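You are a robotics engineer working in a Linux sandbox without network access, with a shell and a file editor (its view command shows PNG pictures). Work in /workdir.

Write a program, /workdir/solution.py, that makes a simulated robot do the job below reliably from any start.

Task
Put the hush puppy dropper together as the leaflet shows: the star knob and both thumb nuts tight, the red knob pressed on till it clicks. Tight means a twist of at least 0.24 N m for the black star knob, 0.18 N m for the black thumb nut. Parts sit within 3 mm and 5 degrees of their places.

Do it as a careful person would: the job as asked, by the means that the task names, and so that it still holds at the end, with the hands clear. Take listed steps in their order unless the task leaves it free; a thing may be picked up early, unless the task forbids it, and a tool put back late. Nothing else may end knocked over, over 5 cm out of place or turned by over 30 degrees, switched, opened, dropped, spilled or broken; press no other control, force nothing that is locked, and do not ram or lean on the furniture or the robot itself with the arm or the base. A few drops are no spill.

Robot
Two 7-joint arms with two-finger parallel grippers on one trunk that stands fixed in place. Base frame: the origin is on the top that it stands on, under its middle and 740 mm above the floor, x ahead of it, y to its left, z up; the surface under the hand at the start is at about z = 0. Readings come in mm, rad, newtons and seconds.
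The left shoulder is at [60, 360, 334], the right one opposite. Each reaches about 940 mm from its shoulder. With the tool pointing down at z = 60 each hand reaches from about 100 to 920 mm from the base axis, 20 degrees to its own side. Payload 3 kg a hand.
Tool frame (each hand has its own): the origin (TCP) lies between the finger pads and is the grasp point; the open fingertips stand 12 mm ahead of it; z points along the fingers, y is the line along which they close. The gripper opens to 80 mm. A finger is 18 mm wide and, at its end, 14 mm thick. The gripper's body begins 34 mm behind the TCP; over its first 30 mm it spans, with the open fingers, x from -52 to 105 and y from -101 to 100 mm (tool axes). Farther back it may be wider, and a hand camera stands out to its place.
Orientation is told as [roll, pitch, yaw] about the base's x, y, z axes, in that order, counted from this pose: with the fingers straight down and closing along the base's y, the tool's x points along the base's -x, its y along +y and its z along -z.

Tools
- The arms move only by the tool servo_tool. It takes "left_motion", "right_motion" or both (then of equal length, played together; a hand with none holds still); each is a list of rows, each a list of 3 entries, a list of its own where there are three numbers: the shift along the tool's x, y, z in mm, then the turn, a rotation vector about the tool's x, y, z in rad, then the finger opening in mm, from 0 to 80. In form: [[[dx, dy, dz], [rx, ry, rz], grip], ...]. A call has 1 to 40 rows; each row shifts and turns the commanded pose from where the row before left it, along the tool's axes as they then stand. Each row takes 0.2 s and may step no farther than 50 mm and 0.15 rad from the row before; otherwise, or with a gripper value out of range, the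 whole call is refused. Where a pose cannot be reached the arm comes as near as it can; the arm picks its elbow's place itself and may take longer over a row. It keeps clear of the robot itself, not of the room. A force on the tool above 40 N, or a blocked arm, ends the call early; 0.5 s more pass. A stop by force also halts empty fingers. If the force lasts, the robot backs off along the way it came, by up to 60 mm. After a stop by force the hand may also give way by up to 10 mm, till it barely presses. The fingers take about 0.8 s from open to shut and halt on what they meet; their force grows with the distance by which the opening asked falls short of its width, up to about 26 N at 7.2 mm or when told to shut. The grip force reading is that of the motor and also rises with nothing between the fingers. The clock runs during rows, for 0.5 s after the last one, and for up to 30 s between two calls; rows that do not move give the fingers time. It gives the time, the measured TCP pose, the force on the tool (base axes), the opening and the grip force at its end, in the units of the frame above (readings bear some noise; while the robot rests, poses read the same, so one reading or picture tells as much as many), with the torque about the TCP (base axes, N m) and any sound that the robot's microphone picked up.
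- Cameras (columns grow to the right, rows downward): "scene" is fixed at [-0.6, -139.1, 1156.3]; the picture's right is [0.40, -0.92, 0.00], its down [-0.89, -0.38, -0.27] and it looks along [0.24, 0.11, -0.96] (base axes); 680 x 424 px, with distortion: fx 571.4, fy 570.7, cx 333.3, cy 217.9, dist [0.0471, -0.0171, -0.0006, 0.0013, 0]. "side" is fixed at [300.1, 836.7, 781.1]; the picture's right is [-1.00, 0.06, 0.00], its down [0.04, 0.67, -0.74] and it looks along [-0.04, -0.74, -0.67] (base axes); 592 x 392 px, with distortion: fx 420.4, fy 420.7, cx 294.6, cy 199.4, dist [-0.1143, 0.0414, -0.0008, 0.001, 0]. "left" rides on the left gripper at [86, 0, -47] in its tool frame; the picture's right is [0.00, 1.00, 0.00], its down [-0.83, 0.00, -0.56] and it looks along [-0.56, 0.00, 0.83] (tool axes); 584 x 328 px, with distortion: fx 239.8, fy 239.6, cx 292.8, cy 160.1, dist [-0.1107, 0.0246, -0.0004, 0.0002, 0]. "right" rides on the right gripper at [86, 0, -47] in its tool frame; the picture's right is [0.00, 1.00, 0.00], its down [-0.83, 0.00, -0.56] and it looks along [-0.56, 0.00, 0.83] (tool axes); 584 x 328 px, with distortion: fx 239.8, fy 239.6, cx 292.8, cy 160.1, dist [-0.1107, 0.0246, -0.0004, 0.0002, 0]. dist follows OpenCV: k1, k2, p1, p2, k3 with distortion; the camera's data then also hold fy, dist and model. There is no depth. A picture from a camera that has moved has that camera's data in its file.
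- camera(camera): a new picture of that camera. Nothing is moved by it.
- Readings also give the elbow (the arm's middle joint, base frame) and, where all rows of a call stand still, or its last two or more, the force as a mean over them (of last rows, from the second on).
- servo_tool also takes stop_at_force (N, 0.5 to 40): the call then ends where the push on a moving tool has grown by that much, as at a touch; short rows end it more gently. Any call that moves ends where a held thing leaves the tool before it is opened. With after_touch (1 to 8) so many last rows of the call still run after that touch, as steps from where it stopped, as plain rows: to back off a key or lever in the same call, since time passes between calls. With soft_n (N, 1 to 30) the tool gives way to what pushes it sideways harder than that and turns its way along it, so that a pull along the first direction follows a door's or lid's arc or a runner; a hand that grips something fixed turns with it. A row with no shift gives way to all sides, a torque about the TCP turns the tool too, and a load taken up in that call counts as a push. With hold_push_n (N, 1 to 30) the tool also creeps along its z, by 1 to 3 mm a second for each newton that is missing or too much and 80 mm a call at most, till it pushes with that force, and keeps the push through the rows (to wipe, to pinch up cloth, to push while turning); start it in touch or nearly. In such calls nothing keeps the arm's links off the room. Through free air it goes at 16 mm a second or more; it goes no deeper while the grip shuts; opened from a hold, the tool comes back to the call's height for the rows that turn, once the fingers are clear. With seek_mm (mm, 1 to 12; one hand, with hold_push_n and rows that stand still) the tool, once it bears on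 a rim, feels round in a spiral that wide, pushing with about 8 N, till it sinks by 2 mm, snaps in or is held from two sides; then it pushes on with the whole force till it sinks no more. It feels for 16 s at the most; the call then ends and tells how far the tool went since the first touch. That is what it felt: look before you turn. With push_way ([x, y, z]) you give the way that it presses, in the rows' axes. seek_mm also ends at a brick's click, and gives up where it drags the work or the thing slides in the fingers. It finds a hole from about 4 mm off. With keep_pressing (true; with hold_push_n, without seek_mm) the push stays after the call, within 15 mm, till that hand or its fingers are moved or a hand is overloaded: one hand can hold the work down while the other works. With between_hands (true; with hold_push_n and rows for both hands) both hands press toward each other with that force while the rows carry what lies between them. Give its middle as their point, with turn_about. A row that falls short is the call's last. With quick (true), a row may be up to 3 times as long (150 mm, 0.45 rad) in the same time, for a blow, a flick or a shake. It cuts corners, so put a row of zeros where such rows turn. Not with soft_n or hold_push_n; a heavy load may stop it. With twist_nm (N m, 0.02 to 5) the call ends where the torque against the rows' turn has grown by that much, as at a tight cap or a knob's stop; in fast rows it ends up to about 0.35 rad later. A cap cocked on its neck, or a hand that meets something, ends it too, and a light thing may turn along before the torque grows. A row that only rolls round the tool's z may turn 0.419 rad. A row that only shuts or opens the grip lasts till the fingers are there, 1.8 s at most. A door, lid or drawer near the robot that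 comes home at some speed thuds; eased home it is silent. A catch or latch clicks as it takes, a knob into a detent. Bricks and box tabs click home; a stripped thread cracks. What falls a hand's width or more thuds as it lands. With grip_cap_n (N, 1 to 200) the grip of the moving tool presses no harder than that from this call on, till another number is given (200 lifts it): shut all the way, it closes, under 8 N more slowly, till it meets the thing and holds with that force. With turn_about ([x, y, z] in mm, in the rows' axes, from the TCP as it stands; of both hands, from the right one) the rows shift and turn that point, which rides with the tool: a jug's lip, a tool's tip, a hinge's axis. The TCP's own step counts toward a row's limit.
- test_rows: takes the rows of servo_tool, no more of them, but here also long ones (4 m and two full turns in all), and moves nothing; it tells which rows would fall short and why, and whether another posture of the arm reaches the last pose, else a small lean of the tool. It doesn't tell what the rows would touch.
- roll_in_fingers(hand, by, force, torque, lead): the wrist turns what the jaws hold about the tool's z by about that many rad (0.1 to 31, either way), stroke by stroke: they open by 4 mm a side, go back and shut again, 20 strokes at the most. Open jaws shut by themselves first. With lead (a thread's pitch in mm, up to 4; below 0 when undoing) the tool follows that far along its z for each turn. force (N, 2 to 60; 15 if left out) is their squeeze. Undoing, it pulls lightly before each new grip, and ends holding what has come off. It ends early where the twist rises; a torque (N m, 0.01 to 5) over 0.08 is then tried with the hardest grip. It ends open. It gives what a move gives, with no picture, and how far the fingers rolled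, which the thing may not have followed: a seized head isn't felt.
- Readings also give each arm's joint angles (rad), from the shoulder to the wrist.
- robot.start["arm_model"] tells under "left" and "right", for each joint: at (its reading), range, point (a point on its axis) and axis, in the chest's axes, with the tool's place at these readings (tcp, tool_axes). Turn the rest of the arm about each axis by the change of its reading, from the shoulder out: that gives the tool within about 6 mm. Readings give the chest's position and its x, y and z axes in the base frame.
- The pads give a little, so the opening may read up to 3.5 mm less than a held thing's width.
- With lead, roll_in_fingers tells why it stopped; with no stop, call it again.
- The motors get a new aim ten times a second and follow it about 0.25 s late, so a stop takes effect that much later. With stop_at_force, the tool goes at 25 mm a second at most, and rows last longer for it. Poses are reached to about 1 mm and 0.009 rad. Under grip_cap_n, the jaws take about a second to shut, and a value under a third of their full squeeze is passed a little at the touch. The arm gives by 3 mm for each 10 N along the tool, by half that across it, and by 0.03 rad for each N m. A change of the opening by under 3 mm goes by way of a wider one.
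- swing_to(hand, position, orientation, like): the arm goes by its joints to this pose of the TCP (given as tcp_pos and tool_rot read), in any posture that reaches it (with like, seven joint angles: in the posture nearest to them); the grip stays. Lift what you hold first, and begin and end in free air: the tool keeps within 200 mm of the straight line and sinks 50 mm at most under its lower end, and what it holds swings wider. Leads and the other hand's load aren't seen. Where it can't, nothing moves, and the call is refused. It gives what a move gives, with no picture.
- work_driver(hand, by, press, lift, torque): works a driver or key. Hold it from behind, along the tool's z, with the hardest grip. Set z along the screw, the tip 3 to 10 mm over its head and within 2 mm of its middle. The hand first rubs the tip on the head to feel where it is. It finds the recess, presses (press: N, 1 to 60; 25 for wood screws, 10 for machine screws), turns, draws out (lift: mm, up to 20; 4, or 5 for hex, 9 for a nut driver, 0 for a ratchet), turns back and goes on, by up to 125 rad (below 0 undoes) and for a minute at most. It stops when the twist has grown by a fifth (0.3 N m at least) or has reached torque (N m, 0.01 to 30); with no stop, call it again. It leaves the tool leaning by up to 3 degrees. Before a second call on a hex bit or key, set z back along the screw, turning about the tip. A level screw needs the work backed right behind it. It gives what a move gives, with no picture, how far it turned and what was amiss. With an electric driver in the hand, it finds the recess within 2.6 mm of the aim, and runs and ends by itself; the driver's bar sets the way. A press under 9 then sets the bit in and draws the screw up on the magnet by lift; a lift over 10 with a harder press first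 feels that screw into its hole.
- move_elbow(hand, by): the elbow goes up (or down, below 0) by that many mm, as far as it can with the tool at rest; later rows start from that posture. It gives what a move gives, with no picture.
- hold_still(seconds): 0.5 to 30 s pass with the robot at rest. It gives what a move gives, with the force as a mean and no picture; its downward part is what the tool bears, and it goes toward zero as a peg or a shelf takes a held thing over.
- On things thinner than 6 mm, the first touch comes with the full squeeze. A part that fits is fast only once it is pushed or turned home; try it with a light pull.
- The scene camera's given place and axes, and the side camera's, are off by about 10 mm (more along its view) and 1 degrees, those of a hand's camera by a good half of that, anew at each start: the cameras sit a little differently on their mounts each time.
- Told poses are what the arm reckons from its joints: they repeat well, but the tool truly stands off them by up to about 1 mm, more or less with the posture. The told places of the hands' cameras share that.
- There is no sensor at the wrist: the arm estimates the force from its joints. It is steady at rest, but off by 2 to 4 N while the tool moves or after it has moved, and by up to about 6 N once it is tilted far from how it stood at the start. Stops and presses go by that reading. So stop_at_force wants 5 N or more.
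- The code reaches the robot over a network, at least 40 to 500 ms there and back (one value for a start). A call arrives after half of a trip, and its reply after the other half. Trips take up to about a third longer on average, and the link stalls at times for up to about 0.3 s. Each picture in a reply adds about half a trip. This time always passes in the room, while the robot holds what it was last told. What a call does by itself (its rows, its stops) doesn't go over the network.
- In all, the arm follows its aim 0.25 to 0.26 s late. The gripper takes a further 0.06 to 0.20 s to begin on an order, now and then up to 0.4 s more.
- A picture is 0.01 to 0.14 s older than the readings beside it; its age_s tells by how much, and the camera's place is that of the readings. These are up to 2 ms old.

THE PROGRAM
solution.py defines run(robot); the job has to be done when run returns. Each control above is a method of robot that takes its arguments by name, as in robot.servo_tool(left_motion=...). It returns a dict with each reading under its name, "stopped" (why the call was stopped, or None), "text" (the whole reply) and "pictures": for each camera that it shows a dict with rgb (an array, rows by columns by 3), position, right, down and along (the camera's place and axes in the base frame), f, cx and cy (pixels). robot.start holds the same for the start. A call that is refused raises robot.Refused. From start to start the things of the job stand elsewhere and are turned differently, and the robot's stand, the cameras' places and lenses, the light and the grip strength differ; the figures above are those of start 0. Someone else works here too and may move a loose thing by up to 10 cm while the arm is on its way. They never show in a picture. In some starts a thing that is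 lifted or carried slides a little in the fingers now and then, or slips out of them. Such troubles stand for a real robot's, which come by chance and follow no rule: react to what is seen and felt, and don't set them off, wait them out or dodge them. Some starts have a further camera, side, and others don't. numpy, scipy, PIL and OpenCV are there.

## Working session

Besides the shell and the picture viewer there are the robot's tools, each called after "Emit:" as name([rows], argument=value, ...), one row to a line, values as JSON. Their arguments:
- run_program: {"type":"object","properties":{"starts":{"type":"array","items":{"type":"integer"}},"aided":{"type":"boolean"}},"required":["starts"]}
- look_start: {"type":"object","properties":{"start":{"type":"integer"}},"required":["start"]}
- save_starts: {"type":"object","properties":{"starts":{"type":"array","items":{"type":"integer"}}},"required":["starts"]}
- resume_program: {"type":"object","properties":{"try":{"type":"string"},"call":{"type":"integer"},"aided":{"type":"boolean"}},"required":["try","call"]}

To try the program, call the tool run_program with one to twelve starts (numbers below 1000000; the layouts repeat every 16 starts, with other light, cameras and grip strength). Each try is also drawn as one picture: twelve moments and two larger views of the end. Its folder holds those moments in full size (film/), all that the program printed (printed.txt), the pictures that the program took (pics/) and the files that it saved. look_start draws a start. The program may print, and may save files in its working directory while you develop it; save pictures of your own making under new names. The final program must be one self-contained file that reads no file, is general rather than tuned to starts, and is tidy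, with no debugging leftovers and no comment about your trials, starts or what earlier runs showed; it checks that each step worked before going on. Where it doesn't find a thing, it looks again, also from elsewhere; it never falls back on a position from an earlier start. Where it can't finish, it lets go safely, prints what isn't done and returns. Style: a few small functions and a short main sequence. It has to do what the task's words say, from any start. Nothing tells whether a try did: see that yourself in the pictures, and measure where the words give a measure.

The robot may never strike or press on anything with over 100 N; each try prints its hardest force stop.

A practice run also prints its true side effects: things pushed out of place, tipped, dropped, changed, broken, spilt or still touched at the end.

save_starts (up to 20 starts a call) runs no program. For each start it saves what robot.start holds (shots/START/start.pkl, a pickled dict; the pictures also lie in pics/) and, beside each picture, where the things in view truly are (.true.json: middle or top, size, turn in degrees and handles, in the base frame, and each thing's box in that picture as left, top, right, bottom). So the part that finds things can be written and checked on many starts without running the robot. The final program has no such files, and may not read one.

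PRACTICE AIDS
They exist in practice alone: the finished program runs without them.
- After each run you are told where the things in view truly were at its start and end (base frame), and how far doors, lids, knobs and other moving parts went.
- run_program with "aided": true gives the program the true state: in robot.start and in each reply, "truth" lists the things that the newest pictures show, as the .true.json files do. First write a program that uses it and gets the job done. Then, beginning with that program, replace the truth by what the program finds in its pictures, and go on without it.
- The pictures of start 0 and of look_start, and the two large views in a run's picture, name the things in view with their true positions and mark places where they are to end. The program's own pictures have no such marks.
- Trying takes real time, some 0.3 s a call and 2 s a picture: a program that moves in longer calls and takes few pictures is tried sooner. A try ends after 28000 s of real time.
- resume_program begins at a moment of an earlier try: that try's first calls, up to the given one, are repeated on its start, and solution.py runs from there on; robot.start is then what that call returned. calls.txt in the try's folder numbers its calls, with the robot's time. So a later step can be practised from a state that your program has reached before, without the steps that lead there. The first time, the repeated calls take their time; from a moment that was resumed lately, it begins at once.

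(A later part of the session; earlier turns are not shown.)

```bash
cd /workdir && cat src/30_views.py src/40_find.py
```

```text
class Part:
    """A thing of a known kind at a pose."""

    def __init__(self, kind, pose):
        self.kind, self.shape, self.pose = kind, SHAPES[kind], pose

    @property
    def centre(self):
        return apply(self.pose, self.shape.centre)

    @property
    def skin(self):
        return apply(self.pose, self.shape.skin)

    def moved(self, change):
        return Part(self.kind, change @ self.pose)

    def hides(self, points, eye):
        back = inverse(self.pose)
        return self.shape.hides(apply(back, points + 3 * unit(eye - points)), apply(back, eye))


# ---------------------------------------------------------------- pictures

MOUNT = frame([[0, -0.8273, -0.5618], [1, 0, 0], [0, -0.5618, 0.8273]], [86, 0, -47])


def sample(image, pixels):
    """An image's values at (..., 2) pixel positions; zero outside of it."""
    count = pixels.size // 2
    where = np.zeros((count // 64 + 1, 64, 2), np.float32)
    where.reshape(-1, 2)[:count] = pixels.reshape(-1, 2)
    values = cv2.remap(image, where, None, cv2.INTER_LINEAR).reshape(where.size // 2, -1)
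    return values[:count].reshape(pixels.shape[:-1] + image.shape[2:])


class View:
    """A hand camera's picture, with the tool pose, finger opening and load with which it was taken."""

    def __init__(self, picture, tool, opening, mount, load=None):
        self.picture, self.tool, self.opening, self.load = picture, tool, opening, load
        self.rgb = np.asarray(picture["rgb"], np.uint8)
        self.pose = tool @ mount
        self.eye = self.pose[:3, 3]
        self.focal = np.array([picture["f"], picture.get("fy", picture["f"])])
        self.middle = np.array([picture["cx"], picture["cy"]])
        self.distortion = picture.get("dist", [0] * 5)

    def _distort(self, plane):
        k1, k2, p1, p2, k3 = self.distortion
        x, y = plane[..., 0], plane[..., 1]
        square = np.minimum(x * x + y * y, 4)
        scale = 1 + square * (k1 + square * (k2 + square * k3)) + 2 * (p1 * y + p2 * x)
        return np.stack([x * scale + p2 * square, y * scale + p1 * square], -1)

    def project(self, points):
        local = (points - self.eye) @ self.pose[:3, :3]
        plane = np.clip(local[..., :2] / np.maximum(local[..., 2:], 1e-3), -9, 9)
        return self._distort(plane) * self.focal + self.middle

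    def rays(self, pixels):
        """The pixels' directions in the camera's axes."""
        plane = wanted = (pixels - self.middle) / self.focal
        for _ in range(12):
            plane = plane + wanted - self._distort(plane)
        return np.column_stack([plane, np.ones(len(plane))])

    def cover(self, *clouds):
        """A mask of the convex outlines of point clouds."""
        mask = np.zeros(self.rgb.shape[:2], np.uint8)
        for cloud in clouds:
            cv2.fillConvexPoly(mask, cv2.convexHull(self.project(cloud).round().astype(np.int32)), 1)
        return mask

    @cached_property
    def clear(self):
        """1 where the picture is not taken up by the hand's own fingers or its load."""
        finger, sides = SHAPES["finger"].skin, () if self.opening is None else (1, -1)
        slices = [(finger[abs(finger[:, 2] - z) < 9] + self.opening / 2 * Y) * (1, side, 1)
                  for z in range(-35, 15, 8) for side in sides] + ([self.load.skin] if self.load else [])
        return np.pad(1 - self.cover(*[apply(self.tool, cloud) for cloud in slices])[3:-3, 3:-3], 3)

    @cached_property
    def slopes(self):
        """The colour gradients along columns and rows, relative to the local brightness."""
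        smooth = cv2.GaussianBlur(self.rgb.astype(np.float32), (0, 0), 0.7)
        level = cv2.GaussianBlur(smooth.mean(2), (0, 0), 4)[..., None] + 30
        return [cv2.Scharr(smooth, -1, *order, scale=1 / 32) / level for order in ((1, 0), (0, 1))]

    @cached_property
    def colours(self):
        """How far each pixel (0 to 255) has each colour, judged against the wood of the table."""
        r, g, b = np.log(cv2.GaussianBlur(self.rgb.astype(np.float32), (0, 0), 0.8) + 12).transpose(2, 0, 1)
        wooden = (abs(r - b - 0.45) < 0.2) & (r - g < 0.35) & (r > np.percentile(r, 30))
        warmth, level = np.median(np.append((r - b)[wooden], 0.4)), np.percentile(r, 70)
        red, teal, yellow = expit((r - g - 0.47) / 0.04), expit((g - r - 0.14) / 0.03), expit((g - b - 0.5) / 0.05)
        warm, dark = expit((r - b - 0.65 * warmth) / 0.025), expit((level - g - 0.62) / 0.1)
        plain = (1 - red) * (1 - teal)
        ground = plain * warm * expit((g - level + 1) / 0.1)
        shares = {"red": red, "teal": teal, "yellow": plain * yellow, "ground": ground,
                  "steel": (plain - ground) * expit((r - b + 0.15) / 0.025),
                  "white": plain * (1 - warm) * (1 - dark), "black": plain * dark * (1 - yellow)}
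        return {name: (255 * share).astype(np.uint8) for name, share in shares.items()}

    @cached_property
    def edge_maps(self):
        """Nearness (0 to 255) to an edge, for eight directions, stacked one above the other."""
        maps, (du, dv) = [], self.slopes
        for nu, nv in circle(1, angles(16)[:8]).astype(np.float32):
            strength = np.maximum(norm(du * nu + dv * nv, axis=-1) - norm(du * nv - dv * nu, axis=-1), 0)
            distinct = (255 * strength ** 2 / (strength ** 2 + 0.07 ** 2)).astype(np.uint8)
            maps.append(cv2.GaussianBlur(cv2.dilate(distinct, np.ones((3, 3))), (0, 0), 1.2) * self.clear)
        return np.vstack(maps)

    def sees(self, points):
        return sample(self.clear, self.project(points)) > 0

    def contrast(self, pixels, normals):
        """The strength of edges that run across the normals at these pixels."""
        du, dv = (sample(slope, pixels) for slope in self.slopes)
        nu, nv = normals[..., :1], normals[..., 1:]
        return np.maximum(norm(du * nu + dv * nv, axis=-1) - norm(du * nv - dv * nu, axis=-1), 0)

    def outline(self, part, others=(), most=500):
        """A part's visible edges: points, pixels, normals in the picture and weights."""
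        middle, extent, first, second, beside = part.shape.edges
        eye = apply(inverse(part.pose), self.eye)
        facing = [((eye - middle) * face).sum(1) > 0 for face in (first, second)]
        rim = facing[0] != facing[1]
        keep = np.flatnonzero(rim | facing[0] & ((first * second).sum(1) < 0.8))
        keep = keep[::len(keep) // most + 1]
        keep = keep[~part.shape.hides(beside[keep], eye)]
        for other in others:
            if other is not part:
                keep = keep[~other.hides(apply(part.pose, middle[keep]), self.eye)]
        keep = keep[self.sees(apply(part.pose, middle[keep]))]
        points = apply(part.pose, middle[keep])
        pixels = self.project(points)
        along = 10 * (self.project(apply(part.pose, middle[keep] + extent[keep] / 10)) - pixels)
        weights = np.minimum(norm(along, axis=1), 4) * np.where(rim[keep], 1, 0.5)
        return points, pixels, unit(along)[:, ::-1] * (1, -1), weights

    def nearest_edges(self, pixels, normals, reach):
        """How far along the normals the picture's edges lie, and how distinct they are (0 to 1)."""
        offsets = np.arange(-reach - 0.5, reach + 0.6, 0.5)
        profile = self.contrast(pixels[:, None] + offsets[:, None] * normals[:, None], normals[:, None])
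        before, here, after = profile[:, :-2], profile[:, 1:-1], profile[:, 2:]
        places = offsets[1:-1] + 0.25 * (after - before) / np.maximum(2 * here - before - after, 1e-6)
        distinct = here ** 2 / (here ** 2 + 0.05 ** 2) * (here >= before) * (here > after)
        best = np.arange(len(pixels)), (distinct * here ** 0.3 / (1 + (2 * places / reach) ** 2)).argmax(1)
        return np.clip(places[best], -reach, reach), distinct[best]


# ---------------------------------------------------------------- measuring

def edge_equations(parts, views, others, pivot, reach):
    """For each visible edge piece: its pixel motion per shift and turn, its miss, distinctness and weight."""
    rows = [np.zeros((0, 9))]
    for view, part in product(views, parts):
        points, pixels, normals, weights = view.outline(part, [*parts, *others])
        if len(points):
            motion = ((view.project(points[:, None] + 0.1 * np.eye(3)) - pixels[:, None]) * normals[:, None]).sum(2) * 10
            rows.append(np.column_stack([motion, np.cross(points - pivot, motion),
                                         *view.nearest_edges(pixels, normals, reach), weights]))
    rows = np.concatenate(rows)
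    return rows[:, :6], *rows[:, 6:].T


def fit(parts, views, slack, others=(), reaches=(6, 4, 3, 2, 2)):
    """The rigid motion that lays the parts' edges on those in the pictures.

    slack gives the expected size of the shifts along, and the turns about, the base axes.
    """
    pivot, total, change = parts[-1].centre, np.zeros(6), np.eye(4)
    stiffness = np.diag(20 / np.square(slack))
    for reach in reaches:
        motion, miss, distinct, weight = edge_equations(
            [part.moved(change) for part in parts], views, others, pivot + total[:3], reach)
        step = np.zeros(6)
        for scale in (0.6, 0.4, 0.3, 0.25, 0.25):
            trusted = motion.T * distinct * weight / (1 + ((miss - motion @ step) / (scale * reach)) ** 2)
            step = np.linalg.solve(trusted @ motion + stiffness, trusted @ miss - stiffness @ total)
        change = shift(step[:3]) @ turn(step[3:], pivot + total[:3]) @ change
        total += step
    return change


def support(parts, views, others=()):
    """The share of the parts' visible edges that the pictures confirm."""
    _, miss, distinct, weight = edge_equations(parts, views, others, 0, 2)
    return (weight * distinct / (1 + (miss / 1.2) ** 4)).sum() / (weight.sum() + 10)


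def matched_rays(views):
    """Features that two views share: the views' indices and the rays in both."""
    sift, found = cv2.SIFT_create(contrastThreshold=0.015, enable_precise_upscale=True), []
    for view in views:
        spots, traits = sift.detectAndCompute(view.rgb, cv2.erode(view.clear, np.ones((25, 25))))
        found.append((view.rays(np.reshape([spot.pt for spot in spots], (-1, 2))), traits))
    matches = [(i, j, found[i][0][best.queryIdx], found[j][0][best.trainIdx])
               for i, j in combinations(range(len(views)), 2) if min(len(found[i][0]), len(found[j][0])) > 1
               for best, runner_up in cv2.BFMatcher().knnMatch(found[i][1], found[j][1], k=2)
               if best.distance < 0.8 * runner_up.distance]
    return [np.array(column) for column in zip(*matches)]


def landmarks(views):
    """Points on patterned surfaces, where matched rays meet in clusters."""
    first, second, *rays = matched_rays(views)
    poses = np.array([view.pose for view in views])
    a, b = (unit(np.einsum("nij,nj->ni", poses[index, :3, :3], ray)) for index, ray in zip((first, second), rays))
    base, normal = poses[second, :3, 3] - poses[first, :3, 3], np.cross(a, b)
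    points = poses[first, :3, 3] + a * ((np.cross(base, b) * normal).sum(1) / ((normal ** 2).sum(1) + 1e-9))[:, None]
    points = points[(abs((base * unit(normal)).sum(1)) < 2) & (norm(normal, axis=1) > 0.15)]
    return points[cKDTree(points).query(points, 4)[0][:, -1] < 15]


def calibrate(views):
    """The camera's pose on the hand for which matched rays meet and the open pads are in their places."""
    first, second, first_rays, second_rays = matched_rays(views)
    tools = np.array([view.tool for view in views])

    def misses(mount, keep=slice(None)):
        one, two = tools[first[keep]] @ mount, tools[second[keep]] @ mount
        a = np.einsum("nij,nj->ni", one[:, :3, :3], first_rays[keep])
        b = np.einsum("nij,nj->ni", two[:, :3, :3], second_rays[keep])
        planes = np.cross(one[:, :3, 3] - two[:, :3, 3], [a, b])
        return views[0].focal[0] * (planes[0] * b).sum(1) / np.sqrt((planes ** 2).sum((0, 2)) + 1)

    def improved(mount, gate, may_shift):
        def changed(change):
            return shift(may_shift * change[:3]) @ turn(change[3:] / 1000) @ mount

        keep = abs(misses(mount)) < gate
        return changed(least_squares(lambda change: misses(changed(change), keep), np.zeros(6),
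                                     loss="cauchy", f_scale=gate / 4).x)

    mount = MOUNT
    for gate in (15, 4, 1.5):
        mount = improved(mount, gate, True)
    in_hand = [View(view.picture, np.eye(4), None, mount) for view in views]
    offset = fit([Part("pads", np.eye(4))], in_hand, (9, 9, 9, 1e-4, 1e-4, 1e-4), reaches=(12, 8, 5, 3, 2))
    print("pads", offset[:3, 3], len(first))  # dev
    return improved(improved(inverse(offset) @ mount, 4, False), 1.5, False)


# ---------------------------------------------------------------- finding

CELL = 5
TABLE = np.stack(np.meshgrid(np.arange(20, 700, CELL), np.arange(-640, 760, CELL), 0.0, indexing="ij"), -1)[:, :, 0]
FREE = (15, 15, 15, 0.5, 0.5, 0.5)
LEVEL = (15, 15, 15, 1e-4, 1e-4, 0.5)


def attitudes(leans, headings, spins=1):
    """Orientations: spun about the own axis, leant over by these degrees, and headed all round."""
    return [turn(Z * heading) @ turn(X * np.radians(degrees)) @ turn(Z * spin / 2)
            for degrees, heading, spin in product(leans, angles(headings), angles(spins))]


TUMBLED = attitudes([0, 180], 1) + attitudes([30, 150], 8) + attitudes([60, 90, 120], 14)

# A kind's colour, the height and size of its patch from above, the likeness of a sure match, its ways of resting.
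Look = namedtuple("Look", "colour height size sure rests")
LOOKS = {
    "stand": Look("teal", 15, 45, 0.55, attitudes([0], 60)),
    "bridge": Look("teal", 18, 12, 0.7, attitudes([0], 72)[:36] + attitudes([90], 72)[:36]),
    "arm": Look("white", 20, 18, 0.6, attitudes([0, 168], 60)),
    "hopper": Look("steel", 70, 28, 0.5, attitudes([0], 48)[:24] + attitudes([62], 36) + attitudes([180], 48)[:24]),
    "ring": Look("red", 14, 15, 0.62, attitudes([0], 1) + attitudes([30], 8)),
    "plunger": Look("red", 26, 9, 0.5, attitudes([0], 1) + attitudes([75, 93], 48)),
    "red knob": Look("red", 24, 10, 0.72, TUMBLED),
    "cup": Look("white", 22, 18, 0.72, TUMBLED),
    "nozzle": Look("white", 34, 14, 0.6, TUMBLED),
    "thumb nut": Look("black", 13, 8, 0.76, TUMBLED),
    "star knob": Look("black", 22, 11, 0.66, TUMBLED),
    "spring": Look("steel", 20, 6, 0.6, attitudes([0], 1) + attitudes([60], 14) + attitudes([90], 24)[:12]),
}


def top_view(views, colour, height, hidden_by=()):
    """The mean share of a colour over the table at this height."""
    total, count = np.zeros((2,) + TABLE.shape[:2])
    for view in views:
        pixels, shown = view.project(TABLE + height * Z), view.clear * (1 - view.cover(*hidden_by))
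        total += sample(view.colours[colour] * shown, pixels) / 255
        count += sample(shown, pixels)
    return total / (count + 0.3)


def likely_spots(kind, views, known, count=8):
    """Places where a patch of the kind's colour and size lies amid bare table."""
    colour, height, size = LOOKS[kind][:3]
    share, bare = top_view(views, colour, height), top_view(views, "ground", 4) > 0.6
    xx, xy, yy = (ndimage.gaussian_filter(share, size / CELL, order, mode="nearest") for order in ((2, 0), 1, (0, 2)))
    patches = -(xx + yy + np.hypot(xx - yy, 2 * xy)) * (size / CELL) ** 2
    patches *= ndimage.gaussian_filter(1.0 * bare, (20 + size) / CELL, mode="constant")
    peaks = (patches == ndimage.maximum_filter(patches, 5)) & (patches > 0.001)
    spots = TABLE[peaks][np.argsort(-patches[peaks])] + height * Z
    for part in known:
        spots = spots[cKDTree(part.skin[:, :2]).query(spots[:, :2])[0] > 6]
    return spots[:count]


def rough_match(part, views):
    """The part shifted to where its edges and colour match the pictures best, with a score."""
    probes, best = [], np.zeros(3)
    for view in views:
        _, pixels, normals, weights = view.outline(part, most=100)
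        if len(pixels):
            pick = np.searchsorted(weights.cumsum(), np.linspace(0.01, 0.99, 50) * weights.sum())
            layer = np.round(np.arctan2(normals[pick, 1], normals[pick, 0]) * 8 / np.pi) % 8
            probes.append((view, pixels[pick] + np.outer(layer, (0, len(view.rgb))),
                           view.project(apply(part.pose, part.shape.skin[:25]))))
    for span, heights in ((np.linspace(-0.9, 0.9, 9 + 2 * int(part.shape.radius / 14)) * part.shape.radius, [8]),
                          (np.linspace(-5, 5, 5), [-8, 0, 8])):
        shifts = best + np.stack(np.meshgrid(span, span, heights), -1).reshape(-1, 3)
        scores = np.zeros(len(shifts))
        for view, edges, inside in probes:
            slide = view.project(part.centre + shifts) - view.project(part.centre)
            scores += sample(view.edge_maps, edges[:, None] + slide).mean(0)
            scores += sample(view.colours[LOOKS[part.kind].colour], inside[:, None] + slide).mean(0) / 2
        best = shifts[scores.argmax()]
    return scores.max(), part.moved(shift(best))


def likeness(part, views, others=()):
    """How well the pictures show this part at this pose, by edges and colour (0 to 1)."""
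    points, shares = part.skin[:150], [np.zeros(10)]
    if part.kind == "plunger":
        points = apply(part.pose, part.shape.skin[abs(part.shape.skin[:, 2] - 26) < 7])
    for view in views:
        shown = view.sees(points)
        for other in others:
            if other is not part:
                shown &= ~other.hides(points, view.eye)
        shares.append(sample(view.colours[LOOKS[part.kind].colour], view.project(points))[shown] / 255)
    return support([part], views, others) * min(0.3 + 1.4 * np.concatenate(shares).mean(), 1)


def settle(part, views, others=(), reaches=(6, 4, 3, 2, 2)):
    """The part fitted to the pictures; exactly upright or flat unless they clearly show a lean."""
    part = part.moved(fit([part], views, FREE, others, reaches))
    if part.kind in REVERSIBLE and lean(part.pose) > np.pi / 2:
        part = Part(part.kind, part.pose @ turn(np.pi * X, part.shape.centre))
    skew = (lean(part.pose) + np.pi / 4) % (np.pi / 2) - np.pi / 4
    if abs(skew) > 0.3:
        return part
    level = part.moved(turn(unit(np.cross(part.pose[:3, 2], Z)) * skew, part.centre))
    level = level.moved(fit([level], views, LEVEL, others, (3, 2)))
    return level if support([level], views, others) > support([part], views, others) - 0.06 else part


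def overlap(part, others):
    return any(other.shape.contains(apply(inverse(other.pose), part.skin)).mean() > 0.15
               or part.shape.contains(apply(inverse(part.pose), other.skin)).mean() > 0.15 for other in others)


def match(kind, spot, rests, views, known):
    """Poses near a spot that a part of this kind could have, each with its likeness."""
    views = sorted((view for view in views if view.sees(spot[None])[0]), key=lambda view: norm(view.eye - spot))[:6]
    others = [part for part in known if norm(part.centre - spot) < part.shape.radius + SHAPES[kind].radius + 20]
    guesses = []
    for part in [Part(kind, rest) for rest in rests if len(views) > 1]:
        patch = apply(part.pose, 26 * Z) if kind == "plunger" else part.centre
        guesses.append(rough_match(part.moved(shift([*(spot - patch)[:2], -part.skin[:, 2].min()])), views[:4]))
    fits = [settle(part, views, others) for _, part in sorted(guesses, key=lambda guess: -guess[0])[:1 + len(rests) // 25]]
    return [(likeness(part, views, others) + 0.03 * (lean(part.pose) < 0.01), part) for part in fits
            if -5 < part.skin[:, 2].min() < 25 and not overlap(part, others)]


def find(kind, views, known):
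    """What may be a part of this kind, besides the known ones: likeness and part, the best first."""
    spots, matches = likely_spots(kind, views, known), []
    for upright, spot in product((True, False), spots):
        matches += match(kind, spot, [rest for rest in LOOKS[kind].rests if (lean(rest) < 0.01) == upright], views, known)
        if any(score > LOOKS[kind].sure for score, _ in matches):
            break
    return sorted(matches, key=lambda found: -found[0])
```

```bash
cd /workdir && cat dev/truth.py dev/spy.py dev/x_opt.py; cat dev/ed.py
```

```text
_NAMES={'dropper stand':'stand','white drip cup':'cup','hopper arm':'arm','white nozzle':'nozzle','red sealing ring':'ring','batter hopper':'hopper','valve plunger':'plunger','valve spring':'spring','teal bridge':'bridge','black star knob':'star knob','black thumb nut':'thumb nut','red lift knob':'red knob'}
_MID={'stand':(0,35,58.5),'arm':(0,49.5,22),'cup':(0,0,13),'nozzle':(0,0,28),'ring':(0,0,2.5),'hopper':(0,0,51.5),'plunger':(0,0,64),'spring':(0,0,16.2),'bridge':(0,0,5),'star knob':(0,0,14),'thumb nut':(0,0,7),'red knob':(0,0,18.6)}
def truthparts(things):
    out=[]
    for t in things:
        if t['name'] in _NAMES:
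            k=_NAMES[t['name']]; p=Part(k,shift(t['centre'])@turn(Z*np.radians(t.get('yaw',0)))@shift(-np.array(_MID[k]))); p.tilt=t.get('tilt',0); p.mid=np.array(t['centre'],float); out.append(p)
    return out
_TRUTH=[None]
def versus(part):
    s=f"at {part.pose[:3,3].round(1)} lean {np.degrees(lean(part.pose)):.1f}"
    P=[p for p in truthparts(_TRUTH[0] or []) if p.kind==part.kind]
    if P:
        m=apply(part.pose,_MID[part.kind]); p=min(P,key=lambda p:norm(p.mid-m)); s+=f" | err {(m-p.mid).round(1)} tilt {p.tilt:.0f}"
    return s
def said(reply):
    return ' / '.join(l for l in reply['text'].split('\n') if not l.startswith(('left','right','chest','time_s')))[:400]
def keep(*a):
    if '_NOW' in globals():
        with open('keep.pkl','ab') as f: _pk.dump((_NOW[0],*a),f)
def probe(tag,arm,part):
    P=[t for t in _TRUTH[0] or [] if _NAMES.get(t['name'])==part.kind]
    t=min(P,key=lambda t:norm(t['centre']-part.centre)) if P else {}
    H=[(t['yaw'],t['tilt']) for t in _TRUTH[0] or [] if t['name'] in('batter hopper',)]
    print('P',tag,arm.pose[:3,3],'q7 %.2f'%arm.reading('joint angles')[6],'yaw %.0f'%np.degrees(arm.reading('tool_rot')[2]),'w',arm.width,arm.reading('ft_force'),arm.reading('wrist_torque')[2],'|',*[t.get(k) for k in('centre','yaw','tilt')],*H)
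def staircase(arm,part,grasp):
    about=inverse(grasp)[:3,3]
    for T in globals().get('STAIRS',(0.45,)):
        arm.grip(arm.hold.opening); arm.roll(arm.reading('joint angles')[6]-0.5,0,about); arm.grip(0); probe('pre',arm,part)
        stop=arm.roll(1.0,0,about,0.05,twist_nm=T); probe(f'T {T} {bool(stop)}',arm,part)


# ---- dev harness
import pickle as _pk, time as _tm, traceback as _tb, builtins as _bi
np.set_printoptions(precision=2, suppress=True, linewidth=220)
_LF = None
_NOW = [0, 0.0]
def print(*a):
    global _LF
    if _LF is None: _LF = open('log.txt', 'w')
    _LF.write(f'[{_NOW[0]} {_NOW[1]:.0f}] ' + ' '.join(map(str, a)) + '\n'); _LF.flush()
import os as _os
_START = int(_os.getcwd().split('start')[-1].split('_')[0]) if 'start' in _os.getcwd() else 0
FACTOR = (1.6, 2.2)[_START % 2]
_CK = _pk.load(open(RESUME, 'rb')) if 'RESUME' in globals() else None
_LAST = {}
def _watch(r):
    for t in r['truth']:
        if 'centre' not in t or 'left_tcp_pos' not in r: continue
        c = np.array(t['centre'], float); n = t['name']; near = min(norm(c - r[h + '_tcp_pos']) for h in ('left', 'right'))
        old = _LAST.setdefault(n, [])
        if 'nut' in n: continue
        if not old: old.append(c)
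        i = int(np.argmin([norm(c - o) for o in old]))
        if norm(c - old[i]) > 5 and near > 75: print('MOVED', n, old[i], '->', c, 'tilt', t.get('tilt'), 'hand', round(near))
        if norm(c - old[i]) > 5: old[i] = c
_STEP = [0]
def _assemble(self, step, _f=Workshop.assemble):
    i = _STEP[0]; _STEP[0] += 1
    if _CK and i == 0:
        for arm, m in zip(self.arms, _CK['mounts']): arm.mount = m
        for k, v in _CK['room'].items(): setattr(self.room, k, [Part(*p) for p in v] if isinstance(v, list) else v)
    elif i == 0: self.survey()
    if _CK and i < _CK['step'] or i in globals().get('SKIP', ()): return
    _pk.dump(dict(step=i, call=_NOW[0], mounts=[a.mount for a in self.arms], readings={k: v for k, v in self.arms[0].readings.items() if k != 'pictures'},
                  room={k: [(p.kind, p.pose) for p in v] if isinstance(v, list) else v for k, v in vars(self.room).items()}), open(f'ck{i}.pkl', 'wb'))
    print('=====', i, step.kind); _f(self, step)
Workshop.assemble = _assemble
class _Spy:
    def __init__(s, robot):
        s._r = robot; s.start = {**(_CK['readings'] if _CK else {}), **robot.start}; s.Refused = robot.Refused; s._f = open('calls.pkl', 'wb'); s.truth = robot.start.get('truth')
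        s._put('start', {}, robot.start)
    def _put(s, name, k, r):
        if isinstance(r, dict):
            if r.get('truth'):
                _watch(r); s.truth = r['truth']; names = {t['name'] for t in s.truth}; _TRUTH[0] = [t for t in (_TRUTH[0] or []) if t['name'] not in names] + s.truth
            r = dict(r); r['pictures'] = {c: {a: b for a, b in p.items() if a != 'rgb'} for c, p in r.get('pictures', {}).items()}
        _pk.dump((name, k, r), s._f); s._f.flush()
    def __getattr__(s, name):
        def f(**k):
            _NOW[0] += 1
            if _NOW[1] > globals().get('LIMIT', 2600): raise RuntimeError('dev time limit')
            try: r = getattr(s._r, name)(**k)
            except s.Refused as e:
                _NOW[0] -= 1; print('REFUSED', name, str(e)[:90], np.round(k.get('position', 0))); raise
            _NOW[1] = r.get('time_s', _NOW[1])
            if r.get('stopped'): print('STOP', name, r['stopped'][:150])
            for key in r:
                if key == 'heard' or 'leant' in key: print('NOTE', key, r[key])
            s._put(name, k, r); return r
        return f
def run(robot, _run=run):
    t, c = _tm.time(), _tm.process_time()
    try: _run(_Spy(robot))
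    except Exception: print(_tb.format_exc()); _bi.print(_tb.format_exc()[-100:])
    import resource
    print('END wall', round(_tm.time() - t), 'cpu', round(_tm.process_time() - c), 'MB', resource.getrusage(0).ru_maxrss // 1024)
import os as _os
_N = int(_os.getcwd().split('start')[-1].split('_')[0]) if 'start' in _os.getcwd() else 0
STAIRS = (0.6, 1.0, 2.0) if _N in (2, 13) else ()
LIMIT = 1900
def sub(f,a,b):
    f='/workdir/'+f; s=open(f).read(); assert s.count(a)==1,(f,a,s.count(a)); open(f,'w').write(s.replace(a,b))
def between(f,a,b,new):
    f='/workdir/'+f; s=open(f).read(); i=s.index(a); j=s.index(b,i) if b else len(s); open(f,'w').write(s[:i]+new+s[j:])
```

```bash
cd /workdir && cat dev/fake.py dev/all.sh dev/L dev/P; ls runs | tail -30; ls runs/020_start15; du -sh runs; df -h /workdir | tail -1
```

```text
# kinematic end-to-end test without pictures: fake.py RUNS
NOMAIN=1
exec(open('/workdir/dev/plan.py').read())
class Fake:
    class Refused(Exception): pass
    def __init__(s,w): s.w=w; s.A={a.side:a for a in w.arms}; s.t=0; s.worst=[]
    def put(s,h,P,g=None):
        a=s.A[h]; q,c=a.postures(P[None]); r={f'{h}_tcp_pos':P[:3,3],f'{h}_tool_rot':Rotation.from_matrix((P@DOWN)[:3,:3]).as_euler('xyz'),f'{h}_joint angles':q[0],'stopped':None,'text':''}
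        if g is not None: r[f'{h}_gripper_width']=max(g,a.hold.width if a.hold else 0)
        return r
    def servo_tool(s,**k):
        h='left' if 'left_motion' in k else 'right'; a=s.A[h]; P=a.pose; W=[P]
        for d,r,g in k[h+'_motion']:
            assert norm(d)<=50 and (norm(r)<=.15 or abs(r[2])<=.419 and norm(r[:2])==0); P=P@shift(d)@turn(r); W.append(P)
        s.t+=.2*len(W)+.9; s.check(a,W); return s.put(h,P,g)
    def check(s,a,W):
        W=np.array(W)[1:]; st=s.w.planner.strain(a,W)
        if st.max()>=BLOCKED: s.worst.append(f"strain {a.side} {W[st.argmax(),:3,3].round()} {st.max():.0f}")
    def swing_to(s,hand,position,orientation,like):
        P=frame(Rotation.from_euler('xyz',orientation).as_matrix(),position)@DOWN; s.t+=2.5; return s.put(hand,P)
    def test_rows(s,**k): assert len(list(k.values())[0])<=40; return {'text':'every row is in reach'}
def fakeshop(run):
    w=shop(run); f=Fake(w)
    for a in w.arms: a.robot=f; a.look=lambda:None
    w.look_round=lambda *a:[None]; w.measure_load=w.measure_assembly=lambda *a:None
    def inspect(arm,step,part,hi): 
        seats=w.seat(step)@spins(part.kind); part.pose=seats[norm(seats-part.pose,axis=(1,2)).argmin()]; return True
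    w.inspect=inspect; w.tighten=w.press_home=lambda *a:True
    go=w.let_go
    def let_go(arm):
        had=arm.load; go(arm)
        if had and 0.05<lean((p:=w.room.loose[0]).pose)<0.9:
            p.pose=shift((*p.centre[:2],p.skin[:,2].min()-.5))
    w.let_go=let_go
    feel=Arm.feel
    return w,f
settle=lambda part,*a:part; likeness=lambda *a:1; versus=lambda p:''
Arm.feel=lambda s,goal,force=6:bool(s.follow([shift((4 if force==5 else 3)*Z)@goal if s.load else goal],25))
def show(*a):
    t=' '.join(map(str,a))
    if t.startswith('choose') and float(a[3].split()[1])>7 or t.startswith('cruise') and float(a[3])>3 or t.startswith(("Setback","A view","make room")): builtins.print('  ',t[:150])
if __name__=='__main__' and 'NOFAKE' not in globals():
  for run in sys.argv[1:]:
    w,f=fakeshop(run); T=time.time(); print=show; builtins.print(run)
    for a in w.arms: a.readings.update(f.put(a.side,view_pose(*SURVEY[a.side][-1]) if a.side=='right' else PARKS['left']))
    for step in STEPS:
        TRIES=5
        try: w.assemble(step)
        except Setback as e:
            builtins.print('   FAILED',step.kind); w.room.seated.append(Part(step.kind,w.seat(step)))
            if any(a.load for a in w.arms):
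                for a in w.arms: a.load=a.hold=None
            else: w.room.loose.remove(next(p for p in w.room.loose if p.kind==step.kind))
        if f.worst: builtins.print('  ',step.kind,f.worst[:2]); f.worst=[]
    builtins.print('   sim %.0f cpu %.0f'%(f.t,time.time()-T))
export OMP_NUM_THREADS=1 OPENBLAS_NUM_THREADS=1; cd /workdir
python3 $1 015_start{2,6,8,10,14,11} 008_start13 007_start0 > /tmp/o1 2>&1 & python3 $1 007_start{1,3,4,5,7,9,12,15} > /tmp/o2 2>&1; wait; cat /tmp/o1 /tmp/o2 | uniq
#!/bin/bash
# dev/L RUN FROM [TO] [width] : compact log of steps
sed -n "/===== $2 /,/===== ${3:-99} /p" /workdir/runs/$1/log.txt | grep '^\[' | grep -v -e 'at grasp' -e '\] assembly' -e 'MOVED black th' -e 'as much as was' -e '\] hover' | sed 's/  */ /g; s/\[ /[/g; s/ \]/]/g' | cut -c1-${4:-150}
#!/bin/bash
# dev/P RUN FROM TO: compact probe log
dev/L $1 $2 $3 190 | grep -e '\] P ' -e Setb -e seated -e felt -e NOTE | sed 's/\.0\([], ),]\)/\1/g; s/, / /g; s/^\[\([0-9]*\) [0-9]*\] \(P \)\?/\1 /'
014_start18
014_start2
015_start10
015_start11
015_start14
015_start2
015_start6
015_start8
016_start10
016_start11
017_start0
017_start10
017_start12
017_start2
017_start3
017_start5
017_start6
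017_start8
018_start2
019_start2
020_start1
020_start11
020_start13
020_start14
020_start15
020_start2
020_start4
020_start5
020_start8
020_start9
calls.pkl
calls.txt
ck0.pkl
ck1.pkl
ck10.pkl
ck11.pkl
ck2.pkl
ck3.pkl
ck4.pkl
ck5.pkl
ck6.pkl
ck7.pkl
ck8.pkl
ck9.pkl
film
film.png
keep.pkl
log.txt
pics
printed.txt
solution.py
1.4G	runs
/dev/vda        252G  2.9G   79G   4% /
```

View /workdir/start0/pics/000_scene.png

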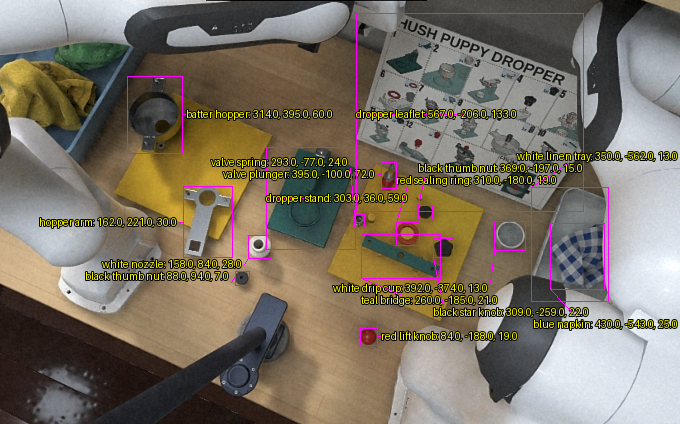

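```bash
cd /workdir && dev/P 020_start15 9 11 | cut -c1-150 | head -60; dev/L 020_start15 11 99 160 | head -30
```

```text
930 felt [0.39 0.64 4.71] [1.2 -2. 0.9]
930 felt [0.39 0.64 4.71] [1.2 -2. 0.9]
943 seated thumb nut [-0.01 -1.17 5.27] 0.72 at [337.6 51.4 211.6] lean 0 | err [0.6 -0.6 -1.4] tilt 0
951 shut [337.4 53. 225.7] q7 1.38 yaw -23 w 27.2 [-0.5 0.3 1.7] -0.05 | [338 53 219] 60 1 (-83 1)
952 turn False [337.3 52.5 224.8] q7 2.07 yaw -103 w 26.6 [0.7 -2.6 -2.3] -0.11 | [337 52 220] -27 0 (-83 1)
955 shut [337.1 52.3 225.5] q7 0.79 yaw -22 w 27.4 [0.8 -0.2 0.7] -0.04 | [338 53 219] -27 0 (-84 0)
956 turn False [337.4 52.9 225.5] q7 2.08 yaw -103 w 27.2 [1.6 0.6 -0.5] 0.13 | [337 52 219] -108 0 (-83 0)
959 shut [337.5 52.9 225.4] q7 0.80 yaw -22 w 27.2 [0.1 -0.7 0.] 0.04 | [338 53 219] -108 1 (-83 1)
960 turn False [337.8 53.3 225.3] q7 2.07 yaw -103 w 27.2 [3. 2. 3.5] 0.01 | [337 53 219] 171 0 (-83 1)
963 shut [337.6 52.8 224.9] q7 0.79 yaw -22 w 26.6 [0. 0.1 1.5] -0.04 | [338 53 219] 171 1 (-83 1)
964 turn False [337.7 53. 225.1] q7 2.05 yaw -102 w 26.6 [1.9 1.5 1.] 0.05 | [337 53 219] 92 0 (-83 0)
967 shut [337.5 52.8 224.8] q7 0.79 yaw -23 w 25.5 [0.2 -1.2 0.2] 0 | [338 53 218] 91 1 (-84 0)
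968 turn False [337.6 53. 224.9] q7 2.08 yaw -104 w 25.5 [2.3 0.6 3.7] 0.1 | [337 52 218] 10 0 (-83 0)
971 shut [337.7 52.7 224.5] q7 0.81 yaw -23 w 26.9 [-0.8 -0.1 0.1] 0.01 | [338 53 218] 10 1 (-83 1)
972 turn False [337.4 53. 224.4] q7 2.08 yaw -104 w 26.6 [1.2 -0.7 2.1] 0.02 | [337 53 218] -71 0 (-83 0)
975 shut [337.6 53.3 223.3] q7 0.80 yaw -23 w 27.4 [1.7 -2.9 -0.6] -0.04 | [338 54 218] -71 1 (-84 1)
976 turn False [337.6 52.9 223.8] q7 2.07 yaw -103 w 27.4 [1.3 -0.9 0.6] -0.05 | [337 53 218] -152 0 (-83 0)
979 shut [337.2 52.6 223.5] q7 0.80 yaw -23 w 27.4 [0.1 -0.9 1.2] -0.04 | [338 53 218] -152 0 (-83 0)
980 turn False [337.4 52.8 223.6] q7 2.08 yaw -103 w 27.4 [0. -0.9 -0.3] -0.04 | [337 53 218] 128 0 (-83 0)
983 shut [337.6 53.1 222.8] q7 0.81 yaw -23 w 26.6 [1.3 0.3 0.2] -0.05 | [338 53 217] 128 1 (-83 1)
984 turn False [337.1 53.6 223.1] q7 2.07 yaw -103 w 25.5 [1.8 -1. 0.8] 0 | [337 53 218] 55 1 (-83 1)
987 shut [337.5 52.6 222.6] q7 0.80 yaw -23 w 26.6 [0. -0.3 -0.2] -0.02 | [338 53 217] 54 0 (-83 0)
988 turn False [338. 52.8 222.9] q7 2.07 yaw -103 w 26.6 [1.2 -0.8 0.4] 0.06 | [337 52 217] -27 0 (-83 0)
991 shut [337.2 52.6 222.3] q7 0.79 yaw -23 w 27.4 [-0.9 0.4 1.6] 0 | [338 53 217] -27 0 (-83 0)
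992 turn False [337.8 53.2 222.3] q7 2.08 yaw -103 w 27.4 [0.2 0.2 4.4] -0.05 | [337 53 217] -108 0 (-83 0)
995 shut [337.4 53. 221.3] q7 0.79 yaw -22 w 27.4 [0.8 0.2 1.1] 0.07 | [338 53 217] -109 1 (-83 1)
996 turn False [337.6 53.1 221.5] q7 2.06 yaw -103 w 27.4 [-1. -0.2 1.4] 0.02 | [337 53 217] 171 0 (-83 0)
999 shut [337.5 53.1 221.4] q7 0.78 yaw -22 w 26.9 [0.9 -1.2 -0.7] 0.07 | [338 53 217] 171 1 (-83 1)
1000 turn False [337.6 53.4 221.5] q7 2.08 yaw -103 w 26.6 [0.5 0.9 2.3] 0.06 | [337 53 216] 91 0 (-83 0)
1003 shut [337.5 53.2 220.6] q7 0.80 yaw -22 w 25.5 [0. -0.8 0.3] 0.06 | [338 53 216] 90 1 (-84 1)
1004 turn False [337.4 52.5 220.9] q7 2.08 yaw -103 w 25.5 [2.1 -2.1 0.8] 0.01 | [337 52 216] 9 0 (-82 0)
1007 shut [337.5 52.8 220.5] q7 0.79 yaw -22 w 26.6 [-0.1 1.6 0.6] -0.1 | [338 53 216] 8 1 (-83 1)
1008 turn False [337.5 53. 220.4] q7 2.08 yaw -103 w 26.3 [0.2 -2.3 1.7] 0.01 | [337 53 216] -74 1 (-83 1)
1011 shut [337.8 52.7 220.] q7 0.78 yaw -22 w 27.2 [1.6 -1. 2.] 0.02 | [338 53 216] -75 1 (-83 1)
1012 turn False [337.6 52.9 219.6] q7 2.06 yaw -103 w 27.2 [2.1 -1.5 -1.5] 0.15 | [337 53 216] -155 1 (-83 1)
1015 shut [337.3 52.9 219.9] q7 0.79 yaw -23 w 27.4 [0.3 -2.1 -0.3] -0.01 | [338 53 216] -156 1 (-83 1)
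1016 turn False [337.4 52.9 219.9] q7 2.08 yaw -103 w 27.4 [1.8 -3.2 0.5] 0.08 | [337 53 216] 123 0 (-83 0)
1019 shut [337.2 52.9 220.2] q7 0.80 yaw -23 w 26.9 [1. -0.7 -0.6] 0.05 | [338 53 215] 123 1 (-83 1)
1020 turn False [337.5 53. 220.7] q7 2.07 yaw -103 w 26.9 [1.9 1.1 0.4] -0.03 | [337 53 215] 44 0 (-83 0)
1023 shut [337.2 52.7 220.4] q7 0.80 yaw -23 w 25.5 [0.5 -0.6 0.6] -0.01 | [338 53 215] 44 0 (-83 0)
1024 turn False [337.6 52.8 220.6] q7 2.08 yaw -104 w 25.5 [1.7 0.1 0.6] 0.02 | [337 52 215] -37 0 (-83 0)
1027 shut [337.2 52.6 220.] q7 0.79 yaw -23 w 26.6 [1. -1.2 0.9] -0.01 | [338 53 215] -38 0 (-83 0)
1028 turn False [337.6 52.8 220.2] q7 2.07 yaw -103 w 26.3 [0.2 -1.9 -0.3] -0.04 | [337 52 215] -119 0 (-83 0)
1030 Setback with the thumb nut: the thumb nut does not get tight
1040 shut [338.1 53. 225.1] q7 1.38 yaw -23 w 27.2 [0.7 -0.8 -1.6] 0.15 | [338 53 215] -120 1 (-83 1)
1041 turn True [342.4 50.9 206.6] q7 2.10 yaw -77 w 25.5 [0.5 -2.2 -0.8] -0.23 | [339 63 210] 177 8 (-82 8)
1044 shut [340.1 56.3 214.8] q7 1.17 yaw -22 w 21 [-7.8 8.9 13.1] 0.07 | [356 51 218] -156 10 (-84 10)
1044 Setback with the thumb nut: the fingers missed the thumb nut
1050 shut [338. 52.9 225.7] q7 1.38 yaw -23 w 27.2 [0.1 -1.6 -0.2] 0.02 | [339 53 214] -157 1 (-84 1)
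1051 turn False [338.5 53.6 226.2] q7 2.08 yaw -104 w 27.2 [0.6 -0.5 3.8] 0.04 | [338 54 214] 122 1 (-83 1)
1054 shut [338.2 52.8 225.] q7 0.79 yaw -22 w 27.2 [-0.1 -0.3 0.6] 0.04 | [338 53 214] 121 1 (-84 1)
1055 turn False [337.7 52.8 225.] q7 2.06 yaw -103 w 26.9 [-0.8 -0.4 1.6] -0.07 | [337 53 214] 41 1 (-83 1)
1058 shut [338.4 52.6 224.7] q7 0.78 yaw -22 w 26 [1.1 -0.7 1.4] 0.11 | [338 53 214] 41 1 (-83 1)
1059 turn False [338.3 52.9 224.7] q7 2.08 yaw -103 w 25.5 [1.2 -4.3 2.2] 0.05 | [338 53 214] -36 1 (-83 1)
1062 shut [338.3 52.5 224.4] q7 0.79 yaw -22 w 26.3 [1.6 -0.6 -0.3] 0.08 | [338 53 214] -37 1 (-84 1)
1063 turn False [337.9 52.8 224.3] q7 2.07 yaw -103 w 26.3 [2.2 0.9 1.9] 0.13 | [337 53 214] -119 1 (-83 1)
1066 shut [337.9 52.9 224.1] q7 0.79 yaw -22 w 27.2 [-0.4 -0.2 0.8] -0.03 | [338 53 214] -119 1 (-83 1)
1067 turn False [337.8 52.7 224.2] q7 2.07 yaw -103 w 27.2 [2.3 -1.4 -0.4] 0.04 | [337 53 214] 159 0 (-83 0)
1070 shut [338.1 53. 223.5] q7 0.78 yaw -22 w 27.4 [-0.3 -0.5 0.3] 0.05 | [338 53 213] 159 1 (-83 1)
1071 turn False [337.9 52.9 223.7] q7 2.05 yaw -102 w 27.4 [1.2 -0.4 1.] 0.04 | [337 53 213] 79 1 (-83 1)
[1219 1878] ===== 11 red knob
[1219 1878] choose red knob left total 0.9 direct fitter left 0.1 tilt 0 world 0 [0. 0. 22.]
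[1221 1884] cruise left 0 0.1 [[353.0, -87.0, 306.0], [201.0, -89.0, 232.0], [153.0, -74.0, 197.0]]
[1229 1900] Traceback (most recent call last):
[1229 1900] END wall 2846 cpu 171 MB 295
```

```bash
cd /workdir && dev/P 020_start13 2 3 | cut -c1-135 | tail -48
```

```text
462 felt [0.27 0.43 15.32] [0.8 0. 3.3]
463 felt [0.47 1.93 10.62] [0.9 -1.1 4.6]
476 seated star knob [0.09 0.89 8.1] 0.47 at [438.2 166. 111.7] lean 0 | err [0.2 1. 0.7] tilt 0
484 shut [438.2 165. 132.2] q7 1.08 yaw 34 w 34.7 [0.2 0.2 2.4] -0.01 | [438 165 125] 70 0 (-82 0)
485 turn False [438. 165. 131.5] q7 -2.67 yaw 178 w 34.4 [-3.8 3.7 2.3] -0.03 | [438 165 125] -146 0 (-82 0)
488 shut [438.6 165.5 131.4] q7 1.09 yaw 35 w 34.7 [-0.7 0.1 1.9] 0.04 | [438 165 125] -146 0 (-82 0)
489 turn False [437.8 164.7 130.7] q7 -2.67 yaw 178 w 34.7 [-3.6 2.5 2.5] 0.04 | [438 165 124] -3 0 (-82 0)
492 shut [438.5 165.2 129.8] q7 1.10 yaw 35 w 34.4 [0.3 1.2 0.5] -0.1 | [438 165 124] -3 0 (-82 0)
493 turn False [438.1 164.9 129.3] q7 -2.66 yaw 179 w 34.4 [-2.9 2.9 1.6] -0.03 | [438 165 123] 141 0 (-82 0)
496 shut [438.5 165.1 129.5] q7 1.12 yaw 36 w 33.9 [0.3 -0.4 0.9] -0.12 | [438 165 123] 141 0 (-82 0)
497 turn False [437.9 164.8 128.8] q7 -2.65 yaw 179 w 33.9 [-4.3 4.5 5.2] -0.1 | [438 165 122] -76 0 (-82 0)
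500 shut [438.2 164.8 128.4] q7 1.13 yaw 36 w 34.7 [-0.1 0.4 0.6] -0.07 | [438 165 122] -76 0 (-82 0)
501 turn False [438.3 164.8 127.6] q7 -2.64 yaw 180 w 34.4 [-4.2 5. 5.9] -0.06 | [438 165 122] 68 0 (-82 0)
504 shut [438.3 164.9 127.5] q7 1.13 yaw 36 w 35 [-0.4 2.2 0.6] -0.05 | [438 165 122] 68 0 (-82 0)
505 turn False [438.2 164.8 126.9] q7 -2.63 yaw -180 w 35 [-4.4 4.5 5.6] 0.02 | [438 165 121] -148 0 (-82 0)
508 shut [438.4 165.4 126.1] q7 1.14 yaw 36 w 35 [-0.3 -0.4 0.7] 0.03 | [438 165 121] -148 0 (-82 0)
509 turn False [437.8 165.2 125.3] q7 -2.62 yaw -180 w 35 [-3.5 3.9 2.9] 0.04 | [438 165 120] -4 0 (-82 0)
512 shut [438.3 165.1 125.3] q7 1.14 yaw 36 w 34.7 [0.6 1.4 1.2] 0.03 | [438 165 120] -4 0 (-82 0)
513 turn False [438.1 165.1 124.5] q7 -2.62 yaw -180 w 34.7 [-3.6 5.8 2.8] -0.04 | [438 165 119] 140 0 (-82 0)
516 shut [438.3 165.3 124.6] q7 1.14 yaw 37 w 34.2 [0.5 0.8 0.7] -0.03 | [438 165 119] 140 0 (-82 0)
517 turn False [437.9 165.1 123.7] q7 -2.61 yaw -179 w 34.2 [-4.6 3.4 5.] 0.01 | [438 165 119] -76 0 (-82 0)
520 shut [438.2 165.2 123.3] q7 1.15 yaw 37 w 35 [0.1 -0.3 1.] -0.05 | [438 165 119] -76 0 (-82 0)
521 turn False [438.2 165. 122.3] q7 -2.61 yaw -179 w 35 [-2.8 3.1 1.1] 0.09 | [438 165 118] 67 0 (-82 0)
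524 shut [438.7 165.3 123.2] q7 1.16 yaw 37 w 35 [0.8 1.2 0.5] -0.04 | [438 165 118] 68 0 (-82 0)
525 turn True [439.2 165.6 123.1] q7 0.83 yaw 19 w 34.7 [2.6 2.8 2.3] -0.17 | [438 165 118] 57 0 (-82 0)
528 shut [438.5 165.4 123.4] q7 1.16 yaw 38 w 34.4 [0.8 -0.5 0.4] -0.02 | [438 165 118] 57 0 (-82 0)
529 tight [438.5 165.3 123.4] q7 1.07 yaw 33 w 34.4 [-0.2 1.1 1.9] -0.27 | [438 165 118] 52 0 (-82 0)
532 pre [438.6 165.2 123.3] q7 0.49 yaw 0 w 34.7 [0. 1.7 0.5] 0.18 | [438 165 118] 52 0 (-82 0)
533 T 0.6 True [438.6 165.2 123.2] q7 0.40 yaw -6 w 34.7 [0.3 0.1 0.3] 0.04 | [438 165 118] 46 0 (-82 0)
536 pre [438.6 165.2 123.1] q7 0.51 yaw 0 w 34.2 [0.1 -0.3 0.] -0.02 | [438 165 118] 46 0 (-82 0)
537 T 1 True [439.3 164.8 122.8] q7 0.27 yaw -13 w 34.7 [1.4 2.3 0.5] -0.03 | [438 165 118] 37 0 (-82 0)
540 pre [439.3 165.1 122.6] q7 0.50 yaw 0 w 35 [0.7 1. 1.4] 0.02 | [438 165 118] 37 0 (-82 0)
541 T 2 False [439.2 163.7 122.8] q7 -0.48 yaw -56 w 35 [-0.3 -3.8 1.3] 0.39 | [438 165 118] 35 0 (-82 0)
554 seated star knob [0.77 -0.56 2.51] 0.35 at [436.2 169.7 107.1] lean 22.4 | err [0.9 0.1 2.1] tilt 0
562 shut [438.4 165.2 127.4] q7 1.16 yaw 39 w 34.7 [1.5 -1. 1.1] 0.04 | [438 165 118] 35 0 (-82 0)
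563 turn True [438.6 165.5 127.] q7 1.12 yaw 37 w 34.7 [2. 0.2 1.8] -0.25 | [438 165 118] 43 0 (-82 0)
566 shut [438.5 165.5 126.9] q7 1.16 yaw 39 w 34.7 [-3.3 4.1 5.8] 0.03 | [438 165 118] 44 0 (-82 0)
567 tight [438.6 165.6 126.8] q7 1.13 yaw 38 w 34.7 [3.6 -0.5 1.] -0.42 | [438 165 118] 44 0 (-82 0)
570 pre [438.8 165.4 126.7] q7 0.50 yaw 2 w 34.2 [-0.4 -0.3 2.5] -0.09 | [438 165 118] 45 0 (-82 0)
571 T 0.6 True [438.8 165.4 126.5] q7 0.43 yaw -2 w 33.9 [0.2 2.2 1.5] -0.42 | [438 165 118] 44 0 (-82 0)
574 pre [438.7 165.4 126.5] q7 0.50 yaw 2 w 34.2 [-0.5 1.4 2.9] 0.1 | [438 165 118] 44 0 (-82 0)
575 T 1 True [439.1 164.5 126.] q7 -0.29 yaw -44 w 34.2 [-0.3 1. 1.5] -0.29 | [438 165 118] 36 0 (-82 0)
578 pre [438.7 165.3 125.8] q7 0.50 yaw 1 w 34.7 [-0.1 4.7 1.4] -0.02 | [438 165 118] 36 0 (-82 0)
579 T 2 False [438.9 164.3 125.6] q7 -0.48 yaw -55 w 34.7 [-0.5 1.3 1.2] 0.58 | [438 165 118] 35 0 (-82 0)
592 seated star knob [-0.78 1.13 1.99] 0.56 at [437.5 166.3 105.3] lean 0 | err [-0.5 1.3 1.3] tilt 0
```

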